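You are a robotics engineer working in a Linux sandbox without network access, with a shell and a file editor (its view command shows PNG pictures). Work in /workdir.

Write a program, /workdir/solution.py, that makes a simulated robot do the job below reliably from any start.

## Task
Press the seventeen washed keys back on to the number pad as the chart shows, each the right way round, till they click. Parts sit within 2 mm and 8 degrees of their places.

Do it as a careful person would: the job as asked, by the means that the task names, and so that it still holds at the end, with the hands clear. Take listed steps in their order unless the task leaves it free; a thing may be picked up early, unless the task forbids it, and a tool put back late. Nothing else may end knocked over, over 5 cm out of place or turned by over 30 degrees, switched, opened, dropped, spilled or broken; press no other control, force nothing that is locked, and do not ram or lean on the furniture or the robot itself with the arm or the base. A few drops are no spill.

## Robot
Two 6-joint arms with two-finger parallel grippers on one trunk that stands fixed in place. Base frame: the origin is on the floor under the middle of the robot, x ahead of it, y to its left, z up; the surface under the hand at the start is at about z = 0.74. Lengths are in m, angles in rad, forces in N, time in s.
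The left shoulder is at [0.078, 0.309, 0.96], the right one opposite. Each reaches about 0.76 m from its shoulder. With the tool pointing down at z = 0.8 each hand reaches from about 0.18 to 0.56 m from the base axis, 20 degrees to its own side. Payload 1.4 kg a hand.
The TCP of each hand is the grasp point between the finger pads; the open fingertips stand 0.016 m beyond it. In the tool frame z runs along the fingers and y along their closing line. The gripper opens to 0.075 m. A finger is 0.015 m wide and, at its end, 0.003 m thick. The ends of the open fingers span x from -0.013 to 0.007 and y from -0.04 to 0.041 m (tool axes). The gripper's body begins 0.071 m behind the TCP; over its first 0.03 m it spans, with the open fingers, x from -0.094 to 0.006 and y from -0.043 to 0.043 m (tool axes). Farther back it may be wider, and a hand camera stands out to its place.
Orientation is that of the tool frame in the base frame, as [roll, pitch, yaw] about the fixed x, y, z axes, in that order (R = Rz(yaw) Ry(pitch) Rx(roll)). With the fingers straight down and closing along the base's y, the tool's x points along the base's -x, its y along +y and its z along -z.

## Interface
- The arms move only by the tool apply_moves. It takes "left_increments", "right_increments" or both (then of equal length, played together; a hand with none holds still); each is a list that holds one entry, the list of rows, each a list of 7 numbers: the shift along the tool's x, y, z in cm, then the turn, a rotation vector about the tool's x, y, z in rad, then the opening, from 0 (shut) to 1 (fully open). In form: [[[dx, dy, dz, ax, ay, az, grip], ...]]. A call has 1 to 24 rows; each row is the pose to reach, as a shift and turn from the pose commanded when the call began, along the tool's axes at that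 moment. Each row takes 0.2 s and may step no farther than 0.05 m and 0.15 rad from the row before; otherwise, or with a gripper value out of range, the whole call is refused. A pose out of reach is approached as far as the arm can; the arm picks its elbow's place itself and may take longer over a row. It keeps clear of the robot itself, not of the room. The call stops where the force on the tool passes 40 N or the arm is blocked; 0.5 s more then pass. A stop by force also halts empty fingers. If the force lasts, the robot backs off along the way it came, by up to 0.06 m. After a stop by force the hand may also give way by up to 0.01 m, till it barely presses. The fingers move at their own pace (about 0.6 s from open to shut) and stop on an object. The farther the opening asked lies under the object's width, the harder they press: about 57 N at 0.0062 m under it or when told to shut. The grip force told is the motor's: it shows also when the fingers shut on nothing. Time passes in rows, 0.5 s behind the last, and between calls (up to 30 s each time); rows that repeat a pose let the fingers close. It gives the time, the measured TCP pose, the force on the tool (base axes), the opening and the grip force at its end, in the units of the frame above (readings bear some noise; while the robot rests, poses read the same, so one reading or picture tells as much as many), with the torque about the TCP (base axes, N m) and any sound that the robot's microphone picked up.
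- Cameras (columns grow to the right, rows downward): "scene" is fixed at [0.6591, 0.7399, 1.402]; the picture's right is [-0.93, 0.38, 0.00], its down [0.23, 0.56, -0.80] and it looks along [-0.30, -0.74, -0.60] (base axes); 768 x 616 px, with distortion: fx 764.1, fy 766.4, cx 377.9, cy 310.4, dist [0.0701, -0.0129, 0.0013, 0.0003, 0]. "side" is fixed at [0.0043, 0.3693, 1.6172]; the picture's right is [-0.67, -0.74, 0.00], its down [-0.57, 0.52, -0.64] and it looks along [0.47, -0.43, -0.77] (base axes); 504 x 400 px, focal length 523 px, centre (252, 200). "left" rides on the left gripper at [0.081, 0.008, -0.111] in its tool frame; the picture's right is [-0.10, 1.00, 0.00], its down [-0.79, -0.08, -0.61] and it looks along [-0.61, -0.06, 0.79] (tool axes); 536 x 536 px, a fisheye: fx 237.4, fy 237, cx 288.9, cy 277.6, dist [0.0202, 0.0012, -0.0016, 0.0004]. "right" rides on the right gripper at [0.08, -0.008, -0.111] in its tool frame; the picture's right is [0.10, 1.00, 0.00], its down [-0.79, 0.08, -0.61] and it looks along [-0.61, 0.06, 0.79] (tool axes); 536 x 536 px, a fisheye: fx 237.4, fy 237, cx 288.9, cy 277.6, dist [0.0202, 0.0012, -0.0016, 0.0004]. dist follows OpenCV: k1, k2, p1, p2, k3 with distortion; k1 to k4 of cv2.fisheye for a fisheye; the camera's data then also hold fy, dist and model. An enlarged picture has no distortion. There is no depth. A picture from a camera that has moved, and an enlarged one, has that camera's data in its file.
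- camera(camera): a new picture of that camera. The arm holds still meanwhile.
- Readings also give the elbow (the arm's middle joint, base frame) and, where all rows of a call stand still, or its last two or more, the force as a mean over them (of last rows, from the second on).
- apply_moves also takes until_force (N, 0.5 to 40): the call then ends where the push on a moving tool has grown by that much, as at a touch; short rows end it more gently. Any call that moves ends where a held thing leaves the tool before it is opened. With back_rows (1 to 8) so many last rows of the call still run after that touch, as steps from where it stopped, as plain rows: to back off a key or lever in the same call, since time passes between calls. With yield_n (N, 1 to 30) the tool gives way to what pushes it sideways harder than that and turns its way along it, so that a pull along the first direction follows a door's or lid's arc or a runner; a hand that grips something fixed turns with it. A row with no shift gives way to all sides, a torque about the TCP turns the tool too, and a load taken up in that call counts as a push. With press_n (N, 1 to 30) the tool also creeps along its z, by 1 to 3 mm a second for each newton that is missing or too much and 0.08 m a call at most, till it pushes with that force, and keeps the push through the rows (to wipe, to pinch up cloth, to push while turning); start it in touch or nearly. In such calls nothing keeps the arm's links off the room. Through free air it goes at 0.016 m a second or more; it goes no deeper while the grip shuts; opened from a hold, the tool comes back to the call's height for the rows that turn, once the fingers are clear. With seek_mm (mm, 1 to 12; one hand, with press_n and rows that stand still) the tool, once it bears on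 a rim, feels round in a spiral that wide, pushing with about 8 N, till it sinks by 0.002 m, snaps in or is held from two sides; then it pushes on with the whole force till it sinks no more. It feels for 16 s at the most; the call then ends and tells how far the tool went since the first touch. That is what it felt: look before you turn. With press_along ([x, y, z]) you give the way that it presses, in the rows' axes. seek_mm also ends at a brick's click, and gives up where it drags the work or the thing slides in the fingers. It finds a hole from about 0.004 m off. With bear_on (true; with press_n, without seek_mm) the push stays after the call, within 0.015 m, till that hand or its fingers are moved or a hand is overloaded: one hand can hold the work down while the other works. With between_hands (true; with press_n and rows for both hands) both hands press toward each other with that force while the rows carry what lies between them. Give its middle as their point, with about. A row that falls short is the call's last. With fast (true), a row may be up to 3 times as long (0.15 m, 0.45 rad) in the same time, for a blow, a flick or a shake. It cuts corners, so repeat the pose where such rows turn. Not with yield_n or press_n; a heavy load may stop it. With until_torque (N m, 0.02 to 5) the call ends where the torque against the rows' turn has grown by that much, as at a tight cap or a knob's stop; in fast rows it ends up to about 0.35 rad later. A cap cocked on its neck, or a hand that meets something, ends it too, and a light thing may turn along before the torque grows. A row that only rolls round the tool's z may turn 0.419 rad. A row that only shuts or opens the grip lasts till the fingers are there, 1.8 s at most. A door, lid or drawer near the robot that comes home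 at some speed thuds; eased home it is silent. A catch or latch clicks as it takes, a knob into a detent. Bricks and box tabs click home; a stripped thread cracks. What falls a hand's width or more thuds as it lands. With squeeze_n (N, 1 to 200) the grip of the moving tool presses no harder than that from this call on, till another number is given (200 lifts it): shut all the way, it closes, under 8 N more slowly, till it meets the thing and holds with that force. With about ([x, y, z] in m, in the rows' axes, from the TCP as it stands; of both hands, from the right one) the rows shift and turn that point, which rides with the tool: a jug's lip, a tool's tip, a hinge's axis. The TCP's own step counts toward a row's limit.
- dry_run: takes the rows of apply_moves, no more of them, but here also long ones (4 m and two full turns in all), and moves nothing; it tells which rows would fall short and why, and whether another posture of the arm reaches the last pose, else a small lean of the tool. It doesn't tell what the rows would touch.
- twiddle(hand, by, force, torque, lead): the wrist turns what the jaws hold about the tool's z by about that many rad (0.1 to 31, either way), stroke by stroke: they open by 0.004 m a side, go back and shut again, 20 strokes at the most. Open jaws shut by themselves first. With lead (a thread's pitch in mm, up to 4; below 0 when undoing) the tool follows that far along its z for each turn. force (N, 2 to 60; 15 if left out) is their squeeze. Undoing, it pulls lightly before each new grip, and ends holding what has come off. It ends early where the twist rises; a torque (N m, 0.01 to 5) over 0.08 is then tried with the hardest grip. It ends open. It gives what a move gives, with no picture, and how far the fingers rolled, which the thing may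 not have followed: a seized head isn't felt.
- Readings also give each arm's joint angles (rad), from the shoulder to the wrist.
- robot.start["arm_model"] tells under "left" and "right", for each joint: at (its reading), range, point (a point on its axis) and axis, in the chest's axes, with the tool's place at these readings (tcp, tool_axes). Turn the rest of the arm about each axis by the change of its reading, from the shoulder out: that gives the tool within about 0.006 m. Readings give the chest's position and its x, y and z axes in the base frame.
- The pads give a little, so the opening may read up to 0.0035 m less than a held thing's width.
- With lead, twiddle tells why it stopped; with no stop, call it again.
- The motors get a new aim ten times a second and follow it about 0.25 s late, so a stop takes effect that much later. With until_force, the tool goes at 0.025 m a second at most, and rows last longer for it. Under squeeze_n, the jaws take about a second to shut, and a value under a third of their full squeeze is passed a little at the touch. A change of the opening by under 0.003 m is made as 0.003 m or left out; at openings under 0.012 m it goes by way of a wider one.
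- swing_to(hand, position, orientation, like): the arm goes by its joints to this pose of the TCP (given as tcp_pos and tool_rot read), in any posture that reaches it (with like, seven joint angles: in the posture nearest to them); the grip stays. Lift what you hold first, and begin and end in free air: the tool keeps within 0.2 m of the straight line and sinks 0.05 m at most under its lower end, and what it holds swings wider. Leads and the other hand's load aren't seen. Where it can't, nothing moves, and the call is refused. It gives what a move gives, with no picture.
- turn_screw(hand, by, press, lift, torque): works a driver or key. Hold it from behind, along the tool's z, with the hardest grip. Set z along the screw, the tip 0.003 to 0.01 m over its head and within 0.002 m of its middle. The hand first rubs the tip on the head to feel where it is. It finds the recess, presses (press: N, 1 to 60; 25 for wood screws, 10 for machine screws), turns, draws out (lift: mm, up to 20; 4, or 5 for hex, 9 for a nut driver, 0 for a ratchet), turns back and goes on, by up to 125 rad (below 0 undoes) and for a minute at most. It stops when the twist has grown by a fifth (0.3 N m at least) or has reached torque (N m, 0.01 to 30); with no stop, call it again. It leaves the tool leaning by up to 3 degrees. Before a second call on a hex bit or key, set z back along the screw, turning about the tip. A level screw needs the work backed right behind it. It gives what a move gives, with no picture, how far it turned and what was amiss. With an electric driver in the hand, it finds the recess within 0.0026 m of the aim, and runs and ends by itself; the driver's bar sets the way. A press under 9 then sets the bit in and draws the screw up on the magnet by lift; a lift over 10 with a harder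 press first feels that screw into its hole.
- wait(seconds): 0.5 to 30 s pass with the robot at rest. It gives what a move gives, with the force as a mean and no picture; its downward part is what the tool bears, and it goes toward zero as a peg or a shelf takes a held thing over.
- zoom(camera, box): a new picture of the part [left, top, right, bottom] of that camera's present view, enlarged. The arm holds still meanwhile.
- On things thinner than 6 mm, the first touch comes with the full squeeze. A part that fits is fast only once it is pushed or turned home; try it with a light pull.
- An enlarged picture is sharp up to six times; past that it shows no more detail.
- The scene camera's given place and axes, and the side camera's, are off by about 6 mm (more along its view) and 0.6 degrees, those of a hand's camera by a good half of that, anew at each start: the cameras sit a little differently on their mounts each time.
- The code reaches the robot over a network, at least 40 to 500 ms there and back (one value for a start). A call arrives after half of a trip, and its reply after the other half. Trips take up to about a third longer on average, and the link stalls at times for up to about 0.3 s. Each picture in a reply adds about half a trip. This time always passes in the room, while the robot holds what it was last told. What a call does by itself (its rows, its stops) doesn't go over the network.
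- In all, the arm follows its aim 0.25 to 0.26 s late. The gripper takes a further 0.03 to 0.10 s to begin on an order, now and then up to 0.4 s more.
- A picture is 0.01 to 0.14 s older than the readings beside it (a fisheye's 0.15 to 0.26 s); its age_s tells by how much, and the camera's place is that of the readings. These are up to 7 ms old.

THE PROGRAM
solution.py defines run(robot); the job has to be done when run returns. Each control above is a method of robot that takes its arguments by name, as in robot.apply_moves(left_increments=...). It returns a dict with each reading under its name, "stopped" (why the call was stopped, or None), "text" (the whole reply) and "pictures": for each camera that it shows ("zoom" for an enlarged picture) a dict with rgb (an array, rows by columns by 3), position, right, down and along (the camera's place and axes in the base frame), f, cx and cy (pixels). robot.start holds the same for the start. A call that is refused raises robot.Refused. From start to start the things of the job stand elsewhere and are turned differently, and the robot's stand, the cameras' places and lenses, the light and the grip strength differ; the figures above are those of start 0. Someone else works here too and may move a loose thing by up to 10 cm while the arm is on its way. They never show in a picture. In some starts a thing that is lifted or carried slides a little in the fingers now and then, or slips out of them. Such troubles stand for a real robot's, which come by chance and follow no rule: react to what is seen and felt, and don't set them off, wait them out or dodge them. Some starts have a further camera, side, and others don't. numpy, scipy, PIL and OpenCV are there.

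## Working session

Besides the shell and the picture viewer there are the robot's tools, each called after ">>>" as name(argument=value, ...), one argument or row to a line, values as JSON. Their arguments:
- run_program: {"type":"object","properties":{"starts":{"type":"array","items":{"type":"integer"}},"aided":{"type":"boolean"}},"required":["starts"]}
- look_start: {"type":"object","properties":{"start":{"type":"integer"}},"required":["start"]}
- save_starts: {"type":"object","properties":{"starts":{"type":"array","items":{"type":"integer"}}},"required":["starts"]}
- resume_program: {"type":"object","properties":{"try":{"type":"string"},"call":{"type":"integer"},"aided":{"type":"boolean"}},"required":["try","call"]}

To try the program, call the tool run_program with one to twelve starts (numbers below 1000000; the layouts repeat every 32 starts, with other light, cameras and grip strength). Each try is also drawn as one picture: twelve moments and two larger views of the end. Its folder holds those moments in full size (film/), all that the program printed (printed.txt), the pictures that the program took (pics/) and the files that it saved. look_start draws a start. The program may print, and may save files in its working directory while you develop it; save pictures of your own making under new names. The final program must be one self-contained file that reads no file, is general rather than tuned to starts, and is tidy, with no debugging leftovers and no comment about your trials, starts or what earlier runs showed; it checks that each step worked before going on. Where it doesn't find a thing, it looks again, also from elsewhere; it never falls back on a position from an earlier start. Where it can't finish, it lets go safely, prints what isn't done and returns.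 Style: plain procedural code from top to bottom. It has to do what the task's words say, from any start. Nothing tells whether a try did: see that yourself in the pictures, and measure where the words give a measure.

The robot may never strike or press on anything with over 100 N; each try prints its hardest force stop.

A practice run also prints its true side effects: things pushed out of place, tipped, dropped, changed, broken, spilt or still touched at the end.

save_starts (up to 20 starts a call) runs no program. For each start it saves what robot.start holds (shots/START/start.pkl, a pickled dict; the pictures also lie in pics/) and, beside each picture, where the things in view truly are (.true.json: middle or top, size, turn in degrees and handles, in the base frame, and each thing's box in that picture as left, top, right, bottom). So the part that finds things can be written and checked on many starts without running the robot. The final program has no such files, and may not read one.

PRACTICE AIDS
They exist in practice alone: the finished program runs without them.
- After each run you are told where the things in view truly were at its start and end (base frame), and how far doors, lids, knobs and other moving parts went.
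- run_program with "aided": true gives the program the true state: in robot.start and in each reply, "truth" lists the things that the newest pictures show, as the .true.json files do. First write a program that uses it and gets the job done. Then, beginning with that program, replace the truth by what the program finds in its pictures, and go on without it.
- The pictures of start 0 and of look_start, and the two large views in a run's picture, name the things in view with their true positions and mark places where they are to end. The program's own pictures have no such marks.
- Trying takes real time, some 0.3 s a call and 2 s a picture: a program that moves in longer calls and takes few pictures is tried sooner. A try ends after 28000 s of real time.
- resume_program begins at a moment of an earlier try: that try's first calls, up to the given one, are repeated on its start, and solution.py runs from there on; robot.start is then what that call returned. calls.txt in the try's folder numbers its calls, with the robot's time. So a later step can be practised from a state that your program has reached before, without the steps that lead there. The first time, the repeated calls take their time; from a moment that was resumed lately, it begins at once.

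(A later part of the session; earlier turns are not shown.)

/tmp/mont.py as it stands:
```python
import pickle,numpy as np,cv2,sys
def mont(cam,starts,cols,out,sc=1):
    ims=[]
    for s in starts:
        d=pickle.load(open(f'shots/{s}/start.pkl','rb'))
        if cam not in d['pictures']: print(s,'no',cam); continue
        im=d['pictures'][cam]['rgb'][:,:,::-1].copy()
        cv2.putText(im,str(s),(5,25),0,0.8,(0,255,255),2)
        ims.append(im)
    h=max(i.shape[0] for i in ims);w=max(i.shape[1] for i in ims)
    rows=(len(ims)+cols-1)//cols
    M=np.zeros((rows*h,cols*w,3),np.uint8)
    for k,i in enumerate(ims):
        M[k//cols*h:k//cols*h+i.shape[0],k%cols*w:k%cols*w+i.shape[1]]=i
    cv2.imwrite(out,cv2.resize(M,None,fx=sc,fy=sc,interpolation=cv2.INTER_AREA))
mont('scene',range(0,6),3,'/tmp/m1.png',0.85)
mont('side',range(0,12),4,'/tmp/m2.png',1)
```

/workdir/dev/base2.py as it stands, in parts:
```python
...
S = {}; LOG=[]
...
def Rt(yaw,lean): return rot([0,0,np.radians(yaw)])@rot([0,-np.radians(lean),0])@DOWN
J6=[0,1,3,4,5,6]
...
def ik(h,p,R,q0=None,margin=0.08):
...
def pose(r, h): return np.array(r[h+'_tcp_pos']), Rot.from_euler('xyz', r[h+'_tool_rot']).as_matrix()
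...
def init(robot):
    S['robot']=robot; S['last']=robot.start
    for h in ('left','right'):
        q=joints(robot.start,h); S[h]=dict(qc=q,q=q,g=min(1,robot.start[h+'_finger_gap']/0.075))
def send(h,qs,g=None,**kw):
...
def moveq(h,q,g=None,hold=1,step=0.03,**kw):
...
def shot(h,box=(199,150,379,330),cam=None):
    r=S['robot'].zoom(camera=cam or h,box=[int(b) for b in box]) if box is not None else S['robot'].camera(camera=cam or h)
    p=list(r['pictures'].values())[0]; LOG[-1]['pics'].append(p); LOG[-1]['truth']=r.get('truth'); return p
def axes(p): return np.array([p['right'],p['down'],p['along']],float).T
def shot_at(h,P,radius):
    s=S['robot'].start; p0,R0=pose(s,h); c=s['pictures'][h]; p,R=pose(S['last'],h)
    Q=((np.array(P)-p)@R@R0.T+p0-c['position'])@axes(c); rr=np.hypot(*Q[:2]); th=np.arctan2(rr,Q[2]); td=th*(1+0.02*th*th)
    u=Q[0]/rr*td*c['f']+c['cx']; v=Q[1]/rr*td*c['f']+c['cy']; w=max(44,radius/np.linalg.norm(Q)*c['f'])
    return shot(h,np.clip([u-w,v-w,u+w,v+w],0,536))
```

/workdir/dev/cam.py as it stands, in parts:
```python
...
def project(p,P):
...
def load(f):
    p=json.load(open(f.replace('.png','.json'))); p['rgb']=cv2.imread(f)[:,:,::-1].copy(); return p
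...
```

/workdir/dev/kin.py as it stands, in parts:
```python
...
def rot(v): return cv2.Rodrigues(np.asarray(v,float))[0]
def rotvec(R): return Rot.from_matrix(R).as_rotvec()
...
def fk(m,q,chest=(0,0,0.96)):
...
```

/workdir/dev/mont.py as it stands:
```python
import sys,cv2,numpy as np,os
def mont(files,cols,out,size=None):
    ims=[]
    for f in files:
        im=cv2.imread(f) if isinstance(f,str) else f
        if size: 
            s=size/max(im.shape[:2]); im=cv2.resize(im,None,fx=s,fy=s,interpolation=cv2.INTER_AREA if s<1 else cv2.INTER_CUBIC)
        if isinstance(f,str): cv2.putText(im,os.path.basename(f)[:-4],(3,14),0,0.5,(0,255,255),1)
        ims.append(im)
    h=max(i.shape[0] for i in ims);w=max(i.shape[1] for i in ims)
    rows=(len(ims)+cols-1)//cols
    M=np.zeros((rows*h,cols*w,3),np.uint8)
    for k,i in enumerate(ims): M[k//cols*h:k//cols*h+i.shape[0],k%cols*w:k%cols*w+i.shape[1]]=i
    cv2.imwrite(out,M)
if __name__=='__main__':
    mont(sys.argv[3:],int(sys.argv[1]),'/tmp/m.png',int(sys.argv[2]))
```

View /tmp/m.png

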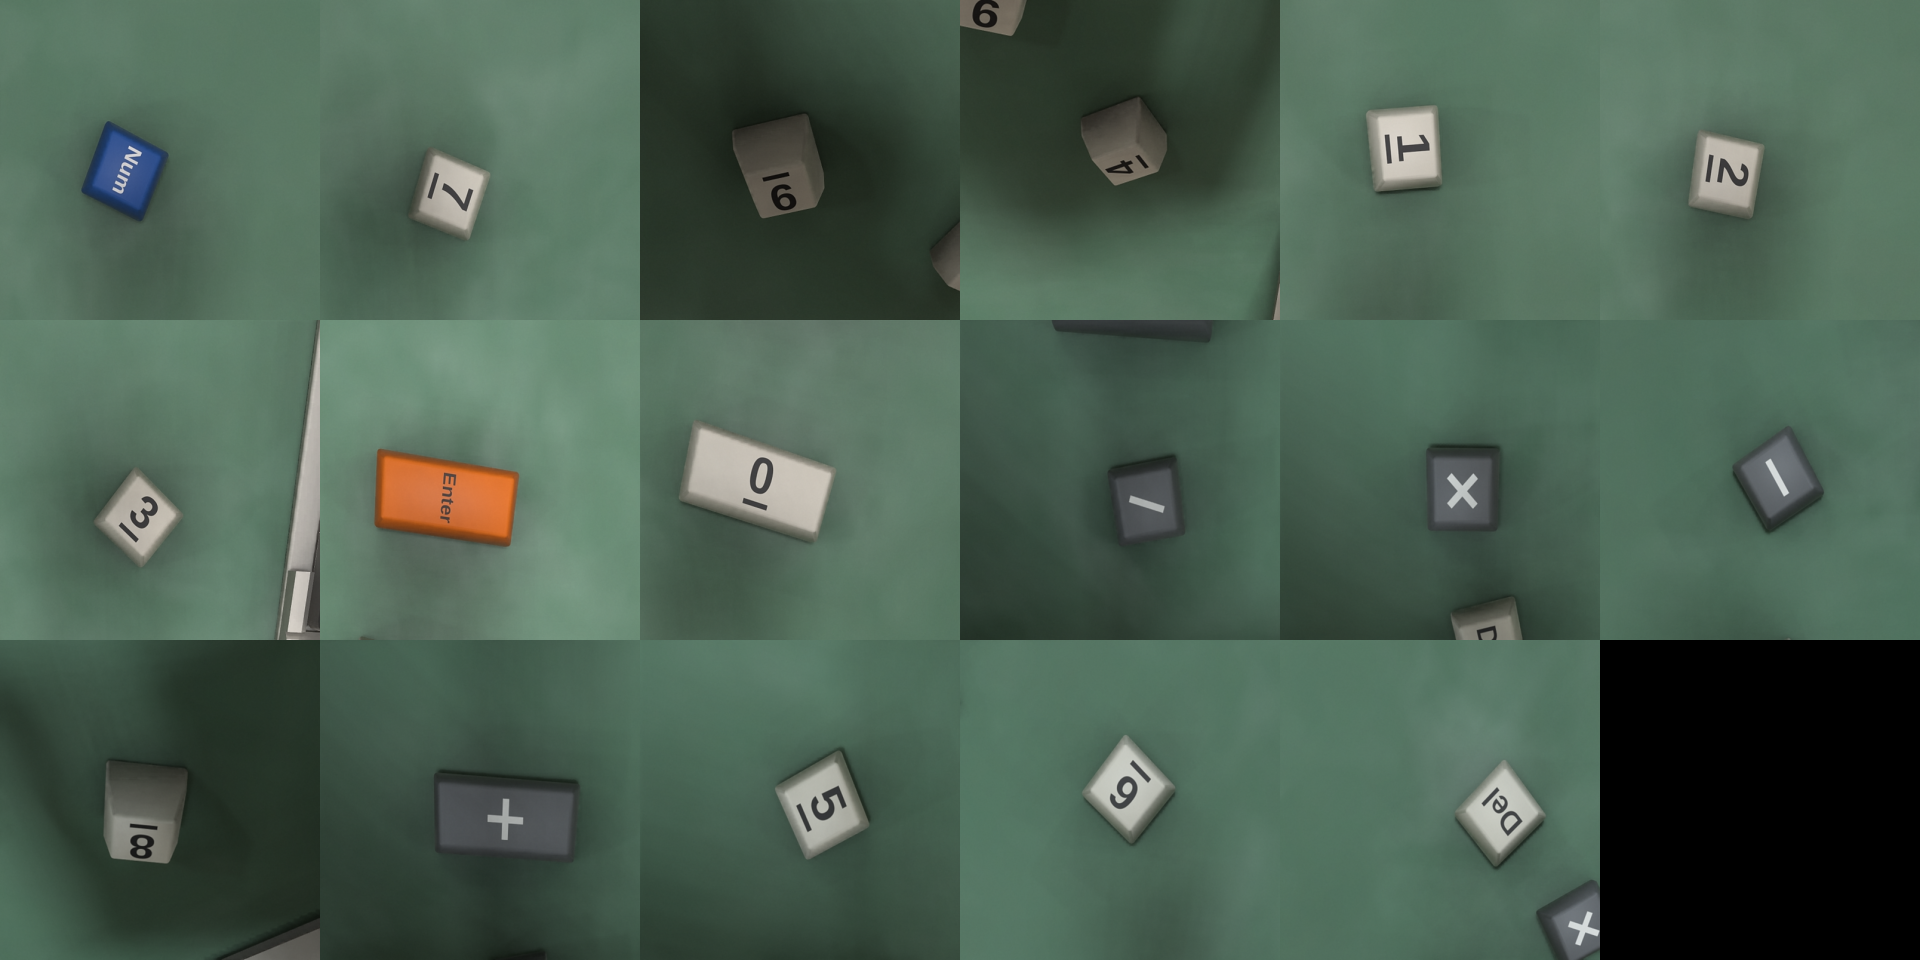

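```bash
cd /workdir; cat > dev/calib1.py <<'E'
import sys; sys.path.insert(0,'dev')
from kin import *; from cam import *; import pickle
from scipy.optimize import least_squares
np.set_printoptions(precision=1,suppress=True,linewidth=200,sign=' ',floatmode='fixed')
run,st=sys.argv[1],sys.argv[2]
D0=pickle.load(open(f'shots/{st}/start.pkl','rb'))
L=pickle.load(open(f'runs/{run}/log.pkl','rb'))
cells=[(0,0),(0,1),(0,2),(0,3),(1,0),(1,1),(1,2),(1.5,3),(2,0),(2,1),(2,2),(3,0),(3,1),(3,2),(3.5,3),(4,.5),(4,2)]
G=np.array([[(2-r)*.01905,(1.5-c)*.01905,0] for r,c in cells])
def reds(p):
    im=p['rgb'].astype(np.float32); r=(im[...,0]-np.maximum(im[...,1],im[...,2]))/(im[...,0]+15)
    n,l,st,c=cv2.connectedComponentsWithStats(((r>0.25)&(im[...,1]-im[...,2]<0.15*im[...,0]+3)).astype(np.uint8))
    a=st[1:,4]; return c[1:][a>25],a[a>25]
def match(p):
    c,a=reds(p); W=G+[0.495,-0.035,0.768]; uv=project(p,W); best=None
    for i in range(17):
      for j in range(len(c)):
        u=uv+c[j]-uv[i]
        for it in range(4):
            D=np.linalg.norm(u[:,None]-c[None],axis=2); m=D.min(1)<(14,8,2,0.7)[it]
            if m.sum()<6: break
            H,_=cv2.findHomography(G[m,:2],c[D.argmin(1)][m])
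            if H is None: break
            u=cv2.perspectiveTransform(G[None,:,:2],H)[0]
        else:
            if best is None or m.sum()>best[0].sum(): best=(m,c[D.argmin(1)][m])
    return best
for h in ('right','left'):
    M=D0['arm_model'][h]
    E=[e for e in L if e['h']==h]
    tau=np.array([fk(M,e['q'])[2].T@np.r_[e['r'].get(h+'_mean force',e['r'][h+'_wrist_force']),e['r'][h+'_wrist_torque']] for e in E]); d=np.array([e['qc']-e['q'] for e in E])
    dq=np.diff([e['q'] for e in E],axis=0)
    for j in range(6):
        k,b=np.polyfit(d[:,j],tau[:,j],1); up=d[1:,j][dq[:,j]>0.02]; dn=d[1:,j][dq[:,j]<-0.02]
        print(h,j,'kp %.1f zero at %.1f mrad res %.3f'%(-k,-b/k*1e3,np.std(tau[:,j]-k*d[:,j]-b)),'up %.1f+-%.1f dn %.1f+-%.1f'%(up.mean()*1e3,up.std()*1e3,dn.mean()*1e3,dn.std()*1e3))
    obs=[]
    for e in E:
        if e['pics'] and 'key' not in e:
            b=match(e['pics'][0])
            if b is not None and b[0].sum()>=14: obs.append((e,e['pics'][0],*b))
    print(len(obs))
    e,p=obs[0][:2]; t,R,_,_=fk(M,e['q']); cp=R.T@(p['position']-t); cR=R.T@axes(p); print(cp*1e3)
    def campose(x,e):
        dd=e['qc']-e['q']; t,R,J,pts=fk(M,e['q'])
        q=e['q']+x[:6]+x[6:12]*np.tanh(dd/0.005)+x[12:18]*dd+x[30:36]*J[2]
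        t,R,_,_=fk(M,q); return t+R@(cp+x[18:21]),R@rot(x[21:24])@cR
    def res(x):
        out=[]
        W=G@rot(x[27:30]).T+np.array([0.495,-0.035,0.768])+x[24:27]
        for e,p,m,pts in obs:
            c,R=campose(x,e); Q=(W[m]-c)@R; r=(Q[:,:2]/Q[:,2:]*p['f']+[p['cx'],p['cy']]-pts); mu=r.mean(0)
            out.append((r-mu*0.9).ravel())
        return np.concatenate(out)
    for name,idx in [('off+mount',[*range(1,5),*range(18,27),29]),('+tilt',[*range(1,5),*range(18,30)]),('+play',[*range(1,5),*range(6,12),*range(18,27),29]),('+flex',[*range(1,5),*range(12,27),29]),('+play+sag',[*range(1,5),*range(6,12),*range(18,27),29,31,32,33,34]),('all',[*range(1,5),*range(6,30),31,32,33,34])]:
        def full(y): x=np.zeros(36); x[idx]=y; return x
        s=least_squares(lambda y:res(full(y)),np.zeros(len(idx)),x_scale=0.01); x=full(s.x)
        er=[]
        W=G@rot(x[27:30]).T+np.array([0.495,-0.035,0.768])+x[24:27]
        for e,p,m,pts in obs:
            c,R=campose(x,e); K=np.array([[p['f'],0,p['cx']],[0,p['f'],p['cy']],[0,0,1]])
            ok,rv,tv=cv2.solvePnP(W[m],pts,K,None,rotvec(R.T),-R.T@c,True); Rw=rot(rv.ravel()).T; pw=-Rw@tv.ravel()
            er.append(np.r_[(Rw@R.T@(W.mean(0)-c)+pw-W.mean(0))*1e3,np.degrees(rotvec(Rw@R.T))])
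        print(name,'rms %.2f'%np.sqrt(np.mean(s.fun**2)),'pose rms',np.array2string(np.sqrt(np.mean(np.square(er),0)),precision=2)); print('   off',x[:6]*1e3,'play',x[6:12]*1e3,'flex%',x[12:18]*100,'\n   cam',x[18:24]*1e3,'pad',x[24:30]*1e3,'sag',x[30:]*1e3)
E
python3 dev/calib1.py 007_start0 0
```

```text
right 0 kp 26.1 zero at -3.6 mrad res 0.293 up 8.8+-1.8 dn -7.4+-2.8
right 1 kp -10.5 zero at -18.2 mrad res 0.700 up 23.9+-5.1 dn -29.2+-8.1
right 2 kp 84.9 zero at -1.2 mrad res 0.763 up 13.6+-12.3 dn -20.7+-6.0
right 3 kp -35.8 zero at 0.1 mrad res 1.028 up 20.8+-3.5 dn -26.1+-3.7
right 4 kp 3.8 zero at 7.7 mrad res 0.130 up 20.7+-1.9 dn -20.8+-2.0
right 5 kp 2.1 zero at 6.0 mrad res 0.181 up 14.4+-4.3 dn -13.7+-3.1
26
[  80.5   -8.1 -110.4]
off+mount rms 0.53 pose rms [ 1.14  1.47  1.14  0.33  0.41  0.18]
   off [  0.0 -10.9  -1.4 -45.2 -50.1   0.0] play [ 0.0  0.0  0.0  0.0  0.0  0.0] flex% [ 0.0  0.0  0.0  0.0  0.0  0.0] 
   cam [-1.5  5.6  3.3  6.1  3.2 35.8] pad [  7.9  16.6   1.5   0.0   0.0  11.4] sag [ 0.0  0.0  0.0  0.0  0.0  0.0]
+tilt rms 0.48 pose rms [ 1.04  1.24  0.82  0.25  0.26  0.17]
   off [  0.0  13.6  -5.8 -48.1 -51.8   0.0] play [ 0.0  0.0  0.0  0.0  0.0  0.0] flex% [ 0.0  0.0  0.0  0.0  0.0  0.0] 
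   cam [-2.2  5.5  3.1  3.8  7.0 38.5] pad [ 5.7 16.2 -8.5 -1.5 22.9 10.7] sag [ 0.0  0.0  0.0  0.0  0.0  0.0]
+play rms 0.34 pose rms [ 0.67  0.72  0.88  0.28  0.32  0.10]
   off [  0.0  -5.3  -9.9 -41.9 -47.8   0.0] play [-3.8 -0.5 -0.9 -1.4 -3.2 -0.9] flex% [ 0.0  0.0  0.0  0.0  0.0  0.0] 
   cam [-1.8  5.2  2.2  4.6  1.1 36.7] pad [  9.5  16.3   2.9   0.0   0.0  10.6] sag [ 0.0  0.0  0.0  0.0  0.0  0.0]
+flex rms 0.33 pose rms [ 0.68  0.70  0.85  0.26  0.31  0.10]
   off [  0.0  -4.1 -11.1 -41.8 -47.2   0.0] play [ 0.0  0.0  0.0  0.0  0.0  0.0] flex% [-40.3  -2.5  -5.6  -6.0 -15.5  -4.3] 
   cam [-1.8  5.1  1.9  4.3  0.7 36.8] pad [  9.7  16.1   3.0   0.0   0.0  10.3] sag [ 0.0  0.0  0.0  0.0  0.0  0.0]
+play+sag rms 0.29 pose rms [ 0.55  0.50  0.59  0.22  0.29  0.09]
   off [  0.0 -42.9  10.4 -32.7 -46.4   0.0] play [-3.4 -0.8 -0.8 -1.3 -2.9 -0.9] flex% [ 0.0  0.0  0.0  0.0  0.0  0.0] 
   cam [-1.9  4.9  3.1  3.2  3.5 36.7] pad [  8.0  15.2   6.9   0.0   0.0  10.8] sag [  0.0 -57.1  70.5 -93.6 -19.8   0.0]
all rms 0.22 pose rms [ 0.42  0.34  0.41  0.15  0.16  0.06]
   off [  0.0  -5.1   2.1 -36.3 -48.2   0.0] play [-1.0 -1.1 -0.6 -0.8 -0.9 -2.1] flex% [-25.6   1.0  -0.2  -2.2  -9.8   9.0] 
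   cam [-2.2  4.9  3.0  1.7  5.4 38.4] pad [ 6.6 15.2 -4.4 -2.6 21.4 10.6] sag [   0.0  -37.4   71.2 -105.7  -24.7    0.0]
left 0 kp 18.8 zero at -2.4 mrad res 0.291 up 5.5+-2.5 dn -4.8+-4.7
left 1 kp -16.6 zero at -22.0 mrad res 0.573 up 23.3+-7.9 dn -30.9+-6.8
left 2 kp 83.0 zero at 1.9 mrad res 0.874 up 15.8+-4.4 dn -18.9+-11.6
left 3 kp -33.0 zero at -10.0 mrad res 1.109 up 23.2+-5.6 dn -24.5+-3.8
left 4 kp 2.1 zero at -5.4 mrad res 0.105 up 15.6+-1.9 dn -16.3+-2.1
left 5 kp 2.6 zero at 6.8 mrad res 0.184 up 16.7+-6.6 dn -13.5+-2.8
16
[  80.1    7.5 -111.0]
off+mount rms 0.45 pose rms [ 1.15  0.96  0.93  0.30  0.31  0.15]
   off [  0.0   5.9   8.7  -2.9 -30.6   0.0] play [ 0.0  0.0  0.0  0.0  0.0  0.0] flex% [ 0.0  0.0  0.0  0.0  0.0  0.0] 
   cam [ -3.5  -5.1  -2.6  -5.8  -6.7 -61.1] pad [ -8.1  -5.4  -1.1   0.0   0.0 -13.9] sag [ 0.0  0.0  0.0  0.0  0.0  0.0]
+tilt rms 0.41 pose rms [ 1.07  0.91  0.76  0.18  0.27  0.13]
   off [  0.0  20.3   7.2  -3.2 -35.8   0.0] play [ 0.0  0.0  0.0  0.0  0.0  0.0] flex% [ 0.0  0.0  0.0  0.0  0.0  0.0] 
   cam [ -4.0  -5.3  -2.5  -4.7  -2.9 -63.7] pad [-10.8  -5.4  -8.1  -1.1  19.1 -12.8] sag [ 0.0  0.0  0.0  0.0  0.0  0.0]
+play rms 0.38 pose rms [ 0.75  0.89  0.69  0.29  0.27  0.14]
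   off [  0.0  10.2   2.0  -1.1 -30.7   0.0] play [-2.4 -1.5 -0.7 -2.1  0.1 -0.5] flex% [ 0.0  0.0  0.0  0.0  0.0  0.0] 
   cam [ -4.7  -5.1  -4.5  -5.7  -5.5 -59.5] pad [ -6.4  -5.9   0.9   0.0   0.0 -14.9] sag [ 0.0  0.0  0.0  0.0  0.0  0.0]
+flex rms 0.39 pose rms [ 0.78  0.91  0.75  0.31  0.27  0.14]
   off [  0.0  10.6   3.1  -2.8 -31.1   0.0] play [ 0.0  0.0  0.0  0.0  0.0  0.0] flex% [-29.7  -5.3  -4.8  -9.6   1.6  -3.6] 
   cam [ -4.6  -5.1  -4.2  -5.8  -5.6 -59.6] pad [ -6.5  -6.0   0.1   0.0   0.0 -14.6] sag [ 0.0  0.0  0.0  0.0  0.0  0.0]
+play+sag rms 0.29 pose rms [ 0.56  0.72  0.52  0.18  0.25  0.14]
   off [  0.0 -33.4  25.3  10.4 -29.6   0.0] play [-2.2 -1.3 -0.7 -1.7 -0.6 -0.6] flex% [ 0.0  0.0  0.0  0.0  0.0  0.0] 
   cam [ -5.0  -5.2  -4.2  -6.9  -3.6 -63.3] pad [ -8.6  -3.4   6.8   0.0   0.0 -11.6] sag [   0.0  -56.4   62.0 -108.8   51.1    0.0]
all rms 0.21 pose rms [ 0.41  0.65  0.29  0.07  0.14  0.07]
   off [  0.0  -1.2  17.4   6.9 -41.2   0.0] play [-1.6 -0.4  1.3 -0.2  0.3  0.3] flex% [-23.3  -1.4 -11.0 -11.6 -15.8 -10.6] 
   cam [ -5.3  -5.4  -1.9  -5.4   0.1 -65.3] pad [-10.9  -5.4  -3.9  -6.1  22.5 -11.4] sag [   0.0  -29.4   50.8 -118.7   18.0    0.0]
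```

```bash
cd /workdir; cat > /tmp/t.py <<'E'
import sys; sys.path.insert(0,'dev')
from kin import *; import pickle
from scipy.optimize import least_squares
np.set_printoptions(precision=3,suppress=True,linewidth=200)
D0=pickle.load(open('shots/0/start.pkl','rb'))
L=pickle.load(open('runs/007_start0/log.pkl','rb'))
for h in ('right','left'):
    M=D0['arm_model'][h]; E=[e for e in L if e['h']==h and h+'_mean force' in e['r']]
    W=np.array([np.r_[e['r'][h+'_wrist_force'],e['r'][h+'_wrist_torque']] for e in E]); d=np.array([e['qc']-e['q'] for e in E]); Js=[fk(M,e['q'])[2] for e in E]
    def pred(x):
        out=[]
        for J,dd in zip(Js,d):
            s=np.r_[1,1,1,[x[7]]*3]; A=J*s[:,None]
            out.append(-np.linalg.solve(A@A.T+x[6]**2*np.eye(6),A@(x[:6]*dd+x[8:14]))*s)
        return np.array(out)
    s=least_squares(lambda x:((pred(x)-W)/np.r_[[.5]*3,[.02]*3]).ravel(),np.r_[80,80,80,10,10,10,.02,1,np.zeros(6)])
    print(h,s.x,(pred(s.x)-W).std(0),W.std(0))
E
python3 /tmp/t.py
```

```text
right [    2.373     2.093    48.774     4.363     3.354     4.807     0.248 18284.765    -0.02      0.087     0.051     0.014     0.008     0.003] [4.18  2.567 1.124 0.048 0.065 0.036] [4.954 2.957 1.298 0.072 0.067 0.055]
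left [  -1.697    0.954    2.551    1.895    3.802    4.848    0.075 4882.207    0.072   -0.119   -0.401   -0.253   -0.018    0.009] [4.65  2.633 0.924 0.039 0.042 0.044] [4.892 2.813 1.013 0.05  0.085 0.055]
```

```bash
cd /workdir; cat > /tmp/t.py <<'E'
import sys; sys.path.insert(0,'dev')
from kin import *; import pickle
from scipy.optimize import least_squares
np.set_printoptions(precision=3,suppress=True,linewidth=200)
D0=pickle.load(open('shots/0/start.pkl','rb'))
L=pickle.load(open('runs/007_start0/log.pkl','rb'))
for h in ('right','left'):
    M=D0['arm_model'][h]; E=[e for e in L if e['h']==h and h+'_mean force' in e['r']]
    W=np.array([np.r_[e['r'][h+'_wrist_force'],e['r'][h+'_wrist_torque']] for e in E]); d=np.array([e['qc']-e['q'] for e in E]); Js=[fk(M,e['q'])[2] for e in E]
    for sl in (slice(0,3),slice(3,6)):
        def pred(x): return np.array([-np.linalg.solve(J[sl]@J[sl].T+x[6]**2*np.eye(3),J[sl]@(x[:6]*dd))+x[7:10] for J,dd in zip(Js,d)])
        s=least_squares(lambda x:(pred(x)-W[:,sl]).ravel(),np.r_[80,80,80,10,10,10,.02,np.zeros(3)])
        print(h,s.x,(pred(s.x)-W[:,sl]).std(0),W[:,sl].std(0))
E
python3 /tmp/t.py
```

```text
right [ 52.095  28.866 192.478   4.81   14.516 261.963  -0.19   -0.296  -0.196  -0.256] [2.472 1.286 0.956] [4.954 2.957 1.298]
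right [ 0.469 -1.072 -0.62  15.401 10.815 13.543  1.299 -0.001  0.003  0.01 ] [0.024 0.028 0.024] [0.072 0.067 0.055]
left [ 32.937  32.053 216.883  -1.307  -3.364 211.733  -0.208  -0.14    0.258  -0.279] [2.274 1.156 0.745] [4.892 2.813 1.013]
left [ -2.764   0.933  -1.627 118.911 111.617 122.336  -5.44   -0.      0.007  -0.002] [0.022 0.025 0.025] [0.05  0.085 0.055]
```

```bash
cd /workdir; cat > /tmp/t.py <<'E'
import sys; sys.path.insert(0,'dev')
from kin import *; import pickle
from scipy.optimize import least_squares
np.set_printoptions(precision=3,suppress=True,linewidth=200)
D0=pickle.load(open('shots/0/start.pkl','rb'))
L=pickle.load(open('runs/007_start0/log.pkl','rb'))
for h in ('right','left'):
    M=D0['arm_model'][h]; E=[e for e in L if e['h']==h and h+'_mean force' in e['r']]
    W=np.array([np.r_[e['r'][h+'_mean force'],e['r'][h+'_wrist_torque']] for e in E]); d=np.array([e['qc']-e['q'] for e in E]); Js=[fk(M,e['q'])[2] for e in E]
    tau=np.array([J.T@w for J,w in zip(Js,W)])
    print(np.corrcoef(tau.T,d.T)[:6,6:].round(2))
    def pred(x):
        out=[]
        for J,dd in zip(Js,d):
            w=np.exp(x[6:12]); lam=np.exp(np.r_[[x[12]]*3,[x[13]]*3])
            out.append(-np.linalg.solve(J*w@J.T+np.diag(lam),J*w@(x[:6]*dd))*np.r_[1,1,1,[x[14]]*3])
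        return np.array(out)
    for l1,l2 in ((-6,0),(-8,2),(-4,-2)):
        s=least_squares(lambda x:np.r_[((pred(x)-W)/np.r_[[.5]*3,[.02]*3]).ravel(),x[6:12]*.3],np.r_[80,80,80,10,10,10,np.zeros(6),l1,l2,1],loss='soft_l1',max_nfev=100)
        print(h,s.x,(pred(s.x)-W).std(0))
E
python3 /tmp/t.py
```

```text
[[-0.67 -0.1   0.23 -0.1  -0.21 -0.27]
 [ 0.29  0.38 -0.8   0.66  0.36  0.28]
 [ 0.37  0.73 -0.89  0.68  0.28  0.28]
 [ 0.37  0.81 -0.85  0.62  0.18  0.22]
 [ 0.53  0.19 -0.16  0.   -0.3   0.06]
 [-0.06 -0.26  0.31 -0.32 -0.06 -0.43]]
right [206.191  27.803  35.63    5.684 108.14   98.86   -3.362   1.664   3.122   1.232  -1.67   -1.121  -3.374  -3.036   0.046] [2.162 0.642 0.492 0.033 0.051 0.026]
right [206.229  27.802  35.63    5.684 108.134  98.863  -3.363   1.664   3.121   1.232  -1.67   -1.121  -3.374  -3.037   0.046] [2.162 0.642 0.492 0.033 0.051 0.026]
right [ 77.636  73.306  84.459  15.462  66.692 101.249 -34.089 -23.265   7.007   0.726  34.77   -0.603 -16.738  38.635 -47.398] [6.276 8.201 7.77  0.072 0.067 0.055]
[[-0.71 -0.18  0.21 -0.31 -0.59 -0.11]
 [ 0.1   0.74 -0.86  0.58 -0.05  0.3 ]
 [ 0.2   0.91 -0.89  0.57  0.02  0.26]
 [ 0.2   0.93 -0.87  0.54  0.01  0.27]
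 [ 0.57  0.31 -0.2   0.24 -0.04  0.39]
 [-0.05 -0.09 -0.07  0.24  0.1  -0.6 ]]
left [69.284 65.07  95.426 10.009  3.817 28.261 -0.875 -0.521  5.161 -0.599 -1.655  0.585 -2.815 14.244 -2.629] [2.018 0.97  0.656 0.05  0.085 0.055]
left [ 92.567  43.793  29.597   6.937  67.464  76.312  -3.983  -0.202   4.133   0.427   0.377  -0.671  -4.085 -10.401   0.052] [1.612 0.826 0.4   0.034 0.057 0.026]Traceback (most recent call last):
  File "/tmp/t.py", line 19, in <module>
    s=least_squares(lambda x:np.r_[((pred(x)-W)/np.r_[[.5]*3,[.02]*3]).ravel(),x[6:12]*.3],np.r_[80,80,80,10,10,10,np.zeros(6),l1,l2,1],loss='soft_l1',max_nfev=100)
    return func(*args, **kwargs)
    result = trf(vector_fun.fun, vector_fun.jac, x0, f0, J0, lb, ub, ftol, xtol,
                 gtol, max_nfev, x_scale, loss_function, tr_solver,
                 tr_options.copy(), verbose, callback=callback_wrapped)
    return trf_no_bounds(
        fun, jac, x0, f0, J0, ftol, xtol, gtol, max_nfev, x_scale,
        loss_function, tr_solver, tr_options, verbose, callback=callback)
    f_new = fun(x_new)
    self._update_fun()
    ~~~~~~~~~~~~~~~~^^
    self.f = self.fun_wrapped(xp_copy(self.x))
             ~~~~~~~~~~~~~~~~^^^^^^^^^^^^^^^^^
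    return np.atleast_1d(self.fun(x))
                         ~~~~~~~~^^^
    return self.f(x, *self.args, **self.kwargs)
           ~~~~~~^^^^^^^^^^^^^^^^^^^^^^^^^^^^^^
  File "/tmp/t.py", line 19, in <lambda>
    s=least_squares(lambda x:np.r_[((pred(x)-W)/np.r_[[.5]*3,[.02]*3]).ravel(),x[6:12]*.3],np.r_[80,80,80,10,10,10,np.zeros(6),l1,l2,1],loss='soft_l1',max_nfev=100)
                                     ~~~~^^^
  File "/tmp/t.py", line 16, in pred
    out.append(-np.linalg.solve(J*w@J.T+np.diag(lam),J*w@(x[:6]*dd))*np.r_[1,1,1,[x[14]]*3])
                ~~~~~~~~~~~~~~~^^^^^^^^^^^^^^^^^^^^^^^^^^^^^^^^^^^^^
    r = gufunc(a, b, signature=signature)
    raise LinAlgError("Singular matrix")
numpy.linalg.LinAlgError: Singular matrix
```

```bash
cd /workdir
cat > /tmp/t.py <<'E'
import sys; sys.path.insert(0,'dev')
import pickle,numpy as np,cv2; from mont import mont
L=[e['pics'][0]['rgb'][:,:,::-1] for e in pickle.load(open('runs/007_start0/log.pkl','rb')) if 'key' in e]
o=[]
for k,(u,v) in ((2,(232,278)),(3,(275,237)),(4,(207,250))):
    c=L[k][v-100:v+100,u-100:u+100].astype(float); o.append(np.clip(c*240/c.max(),0,255).astype(np.uint8))
mont(o,3,'/tmp/m.png',560)
E
python3 /tmp/t.py
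```

```text
(no output)
```

View /tmp/m.png

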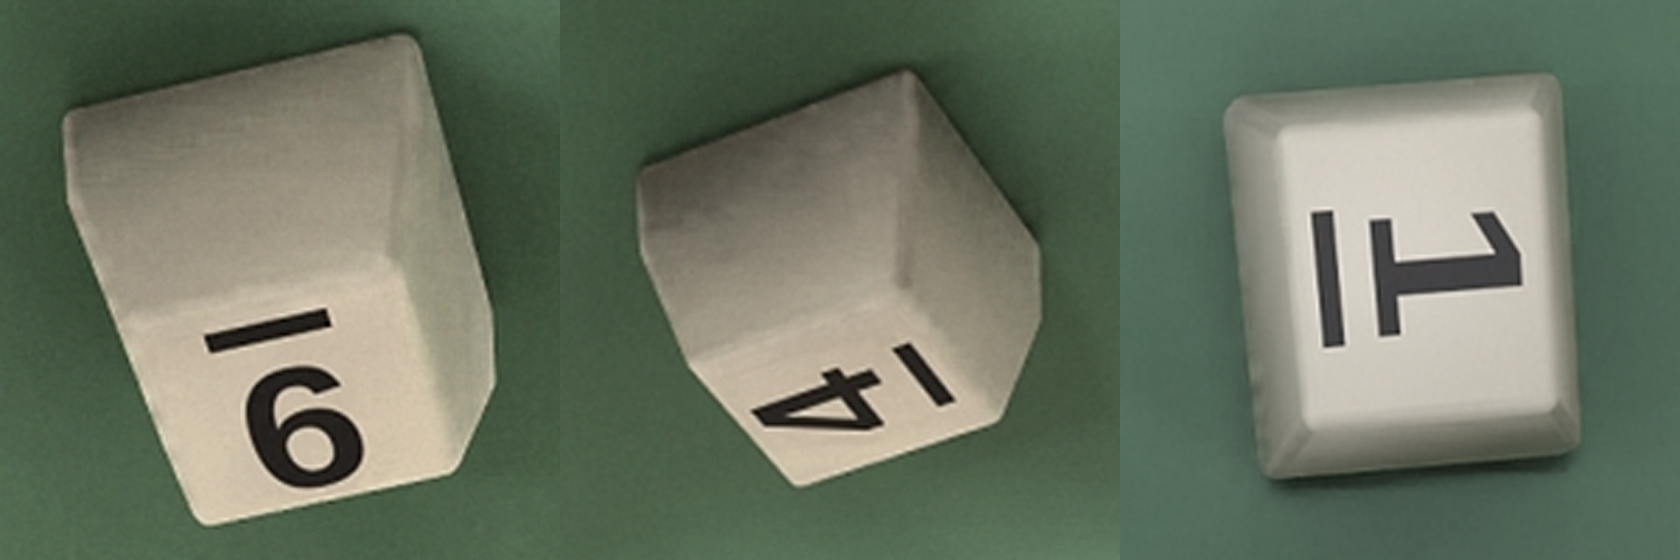

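```bash
cd /workdir; cat > dev/shape.py <<'E'
import sys; sys.path.insert(0,'dev')
from kin import *; from cam import *; import pickle
from scipy.optimize import least_squares
from scipy import ndimage as ndi
from mont import mont
np.set_printoptions(precision=2,suppress=True,linewidth=200)
def pts(s,ext=(0,0)):
    w0,w1,w2,h1,h2,r0,r2=s; out=[]
    for w,z,r in ((w0,0,r0),(w1,h1,r0),(w2,h2,r2)):
        for k,(sx,sy) in enumerate(((1,1),(-1,1),(-1,-1),(1,-1))):
            a=(k+np.linspace(0,1,4))*np.pi/2
            out.append(np.c_[sx*(w+ext[0]-r)+r*np.cos(a),sy*(w+ext[1]-r)+r*np.sin(a),np.full(4,z)])
    return np.vstack(out)*1e-3
def contour(p,near):
    im=cv2.GaussianBlur(p['rgb'].astype(np.float32),(0,0),0.8); L=np.log(im+8); g=L[...,1]-0.65*L[...,0]-0.35*L[...,2]; b=L[...,2]-L[...,0]
    g0=np.median(g); m=(g<0.6*g0)|(np.abs(b-np.median(b))>0.4)
    m=ndi.binary_fill_holes(cv2.morphologyEx(m.astype(np.uint8),cv2.MORPH_OPEN,np.ones((3,3))))
    n,l,st,c=cv2.connectedComponentsWithStats(m.astype(np.uint8)); d=np.linalg.norm(c-near,axis=1)+1e4*(st[:,4]<1500); d[0]=1e9; k=d.argmin()
    h=cv2.convexHull(np.argwhere(l==k)[:,::-1].astype(np.int32)); mm=np.zeros(l.shape,np.uint8); cv2.fillConvexPoly(mm,h,1)
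    C=cv2.findContours(mm,0,1)[0][0][:,0].astype(float); Cs=ndi.gaussian_filter1d(C,3,axis=0,mode='wrap'); t=np.roll(Cs,-1,0)-np.roll(Cs,1,0); t/=np.linalg.norm(t,axis=1)[:,None]; N=np.c_[-t[:,1],t[:,0]]
    s=np.arange(-4,4.01,0.1); U=(Cs[:,None]+s[None,:,None]*N[:,None])
    pr=np.stack([ndi.map_coordinates(im[...,i],[U[...,1],U[...,0]],order=3) for i in range(3)],-1); gr=np.linalg.norm(np.gradient(pr,axis=1),axis=2)
    return (Cs+s[gr.argmax(1)][:,None]*N)[::2]
def dist(uv,C):
    h=uv[cv2.convexHull(uv.astype(np.float32),returnPoints=False)[:,0]]; t=np.roll(h,-1,0)-h; t/=np.linalg.norm(t,axis=1)[:,None]+1e-12; N=np.c_[t[:,1],-t[:,0]]
    return (C@N.T-(h*N).sum(1)).max(1)
if __name__=='__main__':
    D0=pickle.load(open('shots/0/start.pkl','rb'))
    L=[e for e in pickle.load(open('runs/007_start0/log.pkl','rb')) if 'key' in e]
    T={tuple(t['centre']):t for t in json.load(open('shots/0/pics/000_scene.true.json'))['things']}
    names=dict(zip(T,'Num / x - 7 8 9 + 4 5 6 1 2 3 Enter 0'.split()))
    cal=dict(right=([0,-5.3,-9.9,-41.9,-47.8,0],[-1.8,5.2,2.2,4.6,1.1,36.7],10.6),left=([0,10.2,2,-1.1,-30.7,0],[-4.7,-5.1,-4.5,-5.7,-5.5,-59.5],-14.9))
    V=[]; s0=np.array([9,9,6.75,4.5,14,1,1.])
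    for e in L:
        p=dict(e['pics'][0]); M=D0['arm_model'][e['h']]; o,c,yw=[np.array(a)*1e-3 for a in cal[e['h']]]
        R=fk(M,e['q'])[1]; Rc=rot([0,0,-yw])@fk(M,e['q']+o)[1]@rot(c[3:])@R.T@axes(p); p['right'],p['down'],p['along']=Rc.T
        t=T.get(tuple(e['key']),dict(yaw=-45,size=[.018,.018])); C=contour(p,[268,268]); ray=Rc@np.r_[(C.mean(0)-[p['cx'],p['cy']])/p['f'],1]
        V.append(dict(p=p,C=C,name=names.get(tuple(e['key']),'Del'),ext=[9.525*(a>.03) for a in t['size'][:2]],x=np.r_[p['position']+ray*(0.747-p['position'][2])/ray[2]-[0,0,.007],np.radians(t['yaw'])],yaw=t['yaw']))
    p=load('runs/004_start0/pics/013_zoom.png')
    for near,yaw in (((322,95),-45),((405,205),-91),((155,305),-62),((213,505),-65)):
        C=contour(p,near); ray=axes(p)@np.r_[(C.mean(0)-[p['cx'],p['cy']])/p['f'],1]
        V.append(dict(p=p,C=C,name='s',ext=[0,0],x=np.r_[p['position']+ray*(0.747-p['position'][2])/ray[2]-[0,0,.007],np.radians(yaw)],yaw=yaw))
    def r1(v,x,s): return dist(project(v['p'],pts(s,v['ext'])@rot([0,0,x[3]]).T+x[:3]),v['C'])
    for v in V: v['x']=least_squares(lambda x:r1(v,x,s0),v['x'],x_scale=[1e-3]*3+[.1],loss='soft_l1').x
    def res(z): return np.concatenate([r1(v,z[7+4*i:11+4*i],z[:7]) for i,v in enumerate(V)])
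    s=least_squares(res,np.r_[s0,np.concatenate([v['x'] for v in V])],x_scale='jac',loss='cauchy',f_scale=0.3,max_nfev=30); print(s.x[:7])
    ims=[]
    for i,v in enumerate(V):
        v['x']=x=s.x[7+4*i:11+4*i]; print(v['name'],x[:3]*1e3,np.degrees(x[3]).round(1),v['yaw'],np.median(np.abs(r1(v,x,s.x[:7]))).round(2))
        g=(np.arange(280)-139.5)*0.05e-3; X,Y=np.meshgrid(g,-g); uv=project(v['p'],np.stack([X,Y,X*0+s.x[4]*1e-3],-1)@rot([0,0,x[3]]).T+x[:3]).astype(np.float32)
        v['top']=cv2.remap(v['p']['rgb'],uv[...,0],uv[...,1],cv2.INTER_CUBIC); ims.append(v['top'][:,:,::-1].copy())
    mont(ims,7,'/tmp/m.png',200); pickle.dump(V,open('dev/V.pkl','wb'))
E
python3 dev/shape.py
```

```text
[ 9.04  8.89  6.85  5.51 13.06  0.85  0.65]
Num [ 483.08 -249.76  737.24] -112.1 -112.0 0.09
7 [ 313.9  -120.4   733.99] -107.0 -107.0 0.11
9 [ 612.08 -241.44  741.8 ] -104.4 -104.0 0.1
4 [ 665.66 -205.35  744.46] -149.7 -150.0 0.13
1 [ 481.8  -383.61  741.  ] -81.9 -82.0 0.07
2 [ 457.57 -165.7   735.37] -97.7 -98.0 0.09
3 [386.85 -41.88 732.41] -37.9 -38.0 0.08
Enter [ 387.5  -228.37  736.3 ] -95.2 -95.0 0.09
0 [ 378.27 -276.71  738.13] -13.7 -14.0 0.13
/ [389.76 193.14 744.14] -80.9 -81.0 0.32
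x [492.47 203.01 745.09] -91.2 -91.0 0.13
- [537.37 199.91 736.03] -61.4 -62.0 0.14
8 [600.75  53.23 739.39] -127.9 -128.0 0.06
+ [385.72 237.8  743.99] -93.9 -94.0 0.12
5 [553.21 260.03 745.5 ] -65.2 -65.0 0.05
6 [449.8   76.25 736.9 ] -74.3 -74.0 0.06
Del [483.86 159.99 736.13] -77.6 -45 0.07
s [497.84 163.42 741.93] -77.3 -45 0.24
s [489.51 194.47 735.65] -90.1 -91 0.59
s [547.36 201.94 739.26] -61.3 -62 0.35
s [551.57 256.58 741.38] -65.1 -65 0.11
```

View /tmp/m.png

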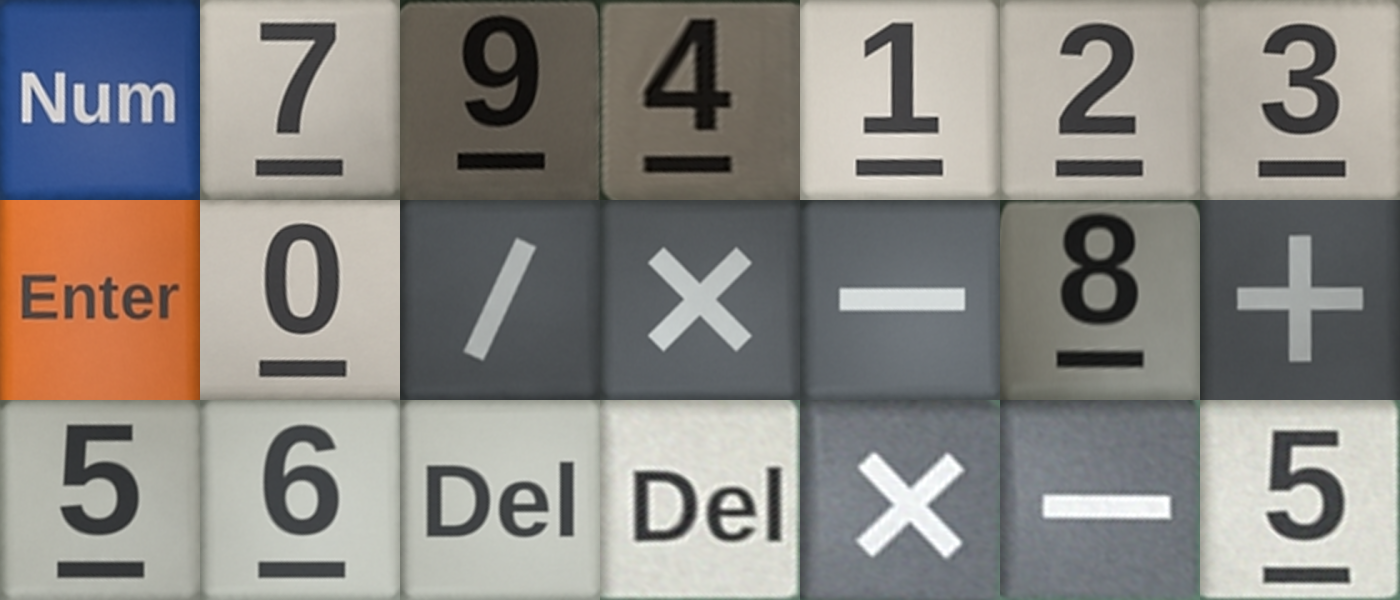

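```bash
cd /workdir
cat > dev/e4.py <<'E'
def run(robot):
    init(robot); PAD=np.array([0.495,-0.035,0.768]); h='right'
    q=ik(h,np.array([0.50,-0.04,0.835]),Rt(0,25)); moveq(h,q,hold=3)
    d=np.array([1,1,-1,-1,1,1])*0.002
    for s in [5,5,5]+[1]*10+[-6,-6,-6]+[-1]*14:
        send(h,[S[h]['qc']+d*s]); shot_at(h,PAD,0.06); LOG[-1]['step']=s
    moveq(h,ik(h,np.array([0.40,-0.02,0.85]),Rt(0,0)),g=0.25,hold=3)
    moveq('left',ik('left',np.array([0.40,0.08,0.85]),Rt(-90,45)),hold=3)
    P=pose(S['last'],h)[0]
    shot_at('left',P,0.035); shot('left',(0,0,536,536))
    for g in (1,0.5,0.2,0):
        send(h,[S[h]['qc']]*2,g); shot(h,(209,190,369,350) if g>.6 else (244,220,334,310))
    pickle.dump(LOG,open('log.pkl','wb'))
E
cat dev/base2.py dev/e4.py > solution.py
```

```text
(no output)
```

>>> run_program(
  starts=[0],
  aided=true,
)

```text
start 0: the program ran to its end; ended at 51 s after 74 calls; force stops 0; side effects: none; picture: runs/008_start0/film.png
truly, at the start (base frame, m): blue key middle [0.481, -0.258, 0.747], turned -112.0 degrees; grey key middle [0.385, 0.198, 0.747], turned -81.0 degrees; grey key middle [0.489, 0.206, 0.747], turned -91.0 degrees; grey key middle [0.545, 0.21, 0.747], turned -62.0 degrees; white key middle [0.314, -0.128, 0.747], turned -107.0 degrees; white key middle [0.602, 0.057, 0.747], turned -128.0 degrees; white key middle [0.609, -0.242, 0.747], turned -104.0 degrees; grey key middle [0.382, 0.242, 0.747], turned -94.0 degrees; white key middle [0.662, -0.21, 0.747], turned -150.0 degrees; white key middle [0.549, 0.263, 0.747], turned -65.0 degrees; white key middle [0.46, 0.084, 0.747], turned -74.0 degrees; white key middle [0.479, -0.393, 0.747], turned -82.0 degrees; white key middle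 [0.456, -0.176, 0.747], turned -98.0 degrees; white key middle [0.386, -0.05, 0.747], turned -38.0 degrees; orange key middle [0.386, -0.236, 0.747], turned -95.0 degrees; white key middle [0.377, -0.285, 0.747], turned -14.0 degrees
truly, at the end (base frame, m): blue key middle [0.481, -0.258, 0.747], turned -112.0 degrees; grey key middle [0.385, 0.198, 0.747], turned -81.0 degrees; grey key middle [0.489, 0.206, 0.747], turned -91.0 degrees; grey key middle [0.545, 0.21, 0.747], turned -62.0 degrees; white key middle [0.314, -0.128, 0.747], turned -107.0 degrees; white key middle [0.602, 0.057, 0.747], turned -128.0 degrees; white key middle [0.609, -0.242, 0.747], turned -104.0 degrees; grey key middle [0.382, 0.242, 0.747], turned -94.0 degrees; white key middle [0.662, -0.21, 0.747], turned -150.0 degrees; white key middle [0.549, 0.263, 0.747], turned -65.0 degrees; white key middle [0.46, 0.084, 0.747], turned -74.0 degrees; white key middle [0.479, -0.393, 0.747], turned -82.0 degrees; white key middle [0.456, -0.176, 0.747], turned -98.0 degrees; white key middle [0.386, -0.05, 0.747], turned -38.0 degrees; orange key middle [0.386, -0.236, 0.747], turned -95.0 degrees; white key middle [0.377, -0.285, 0.747], turned -14.0 degrees
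```

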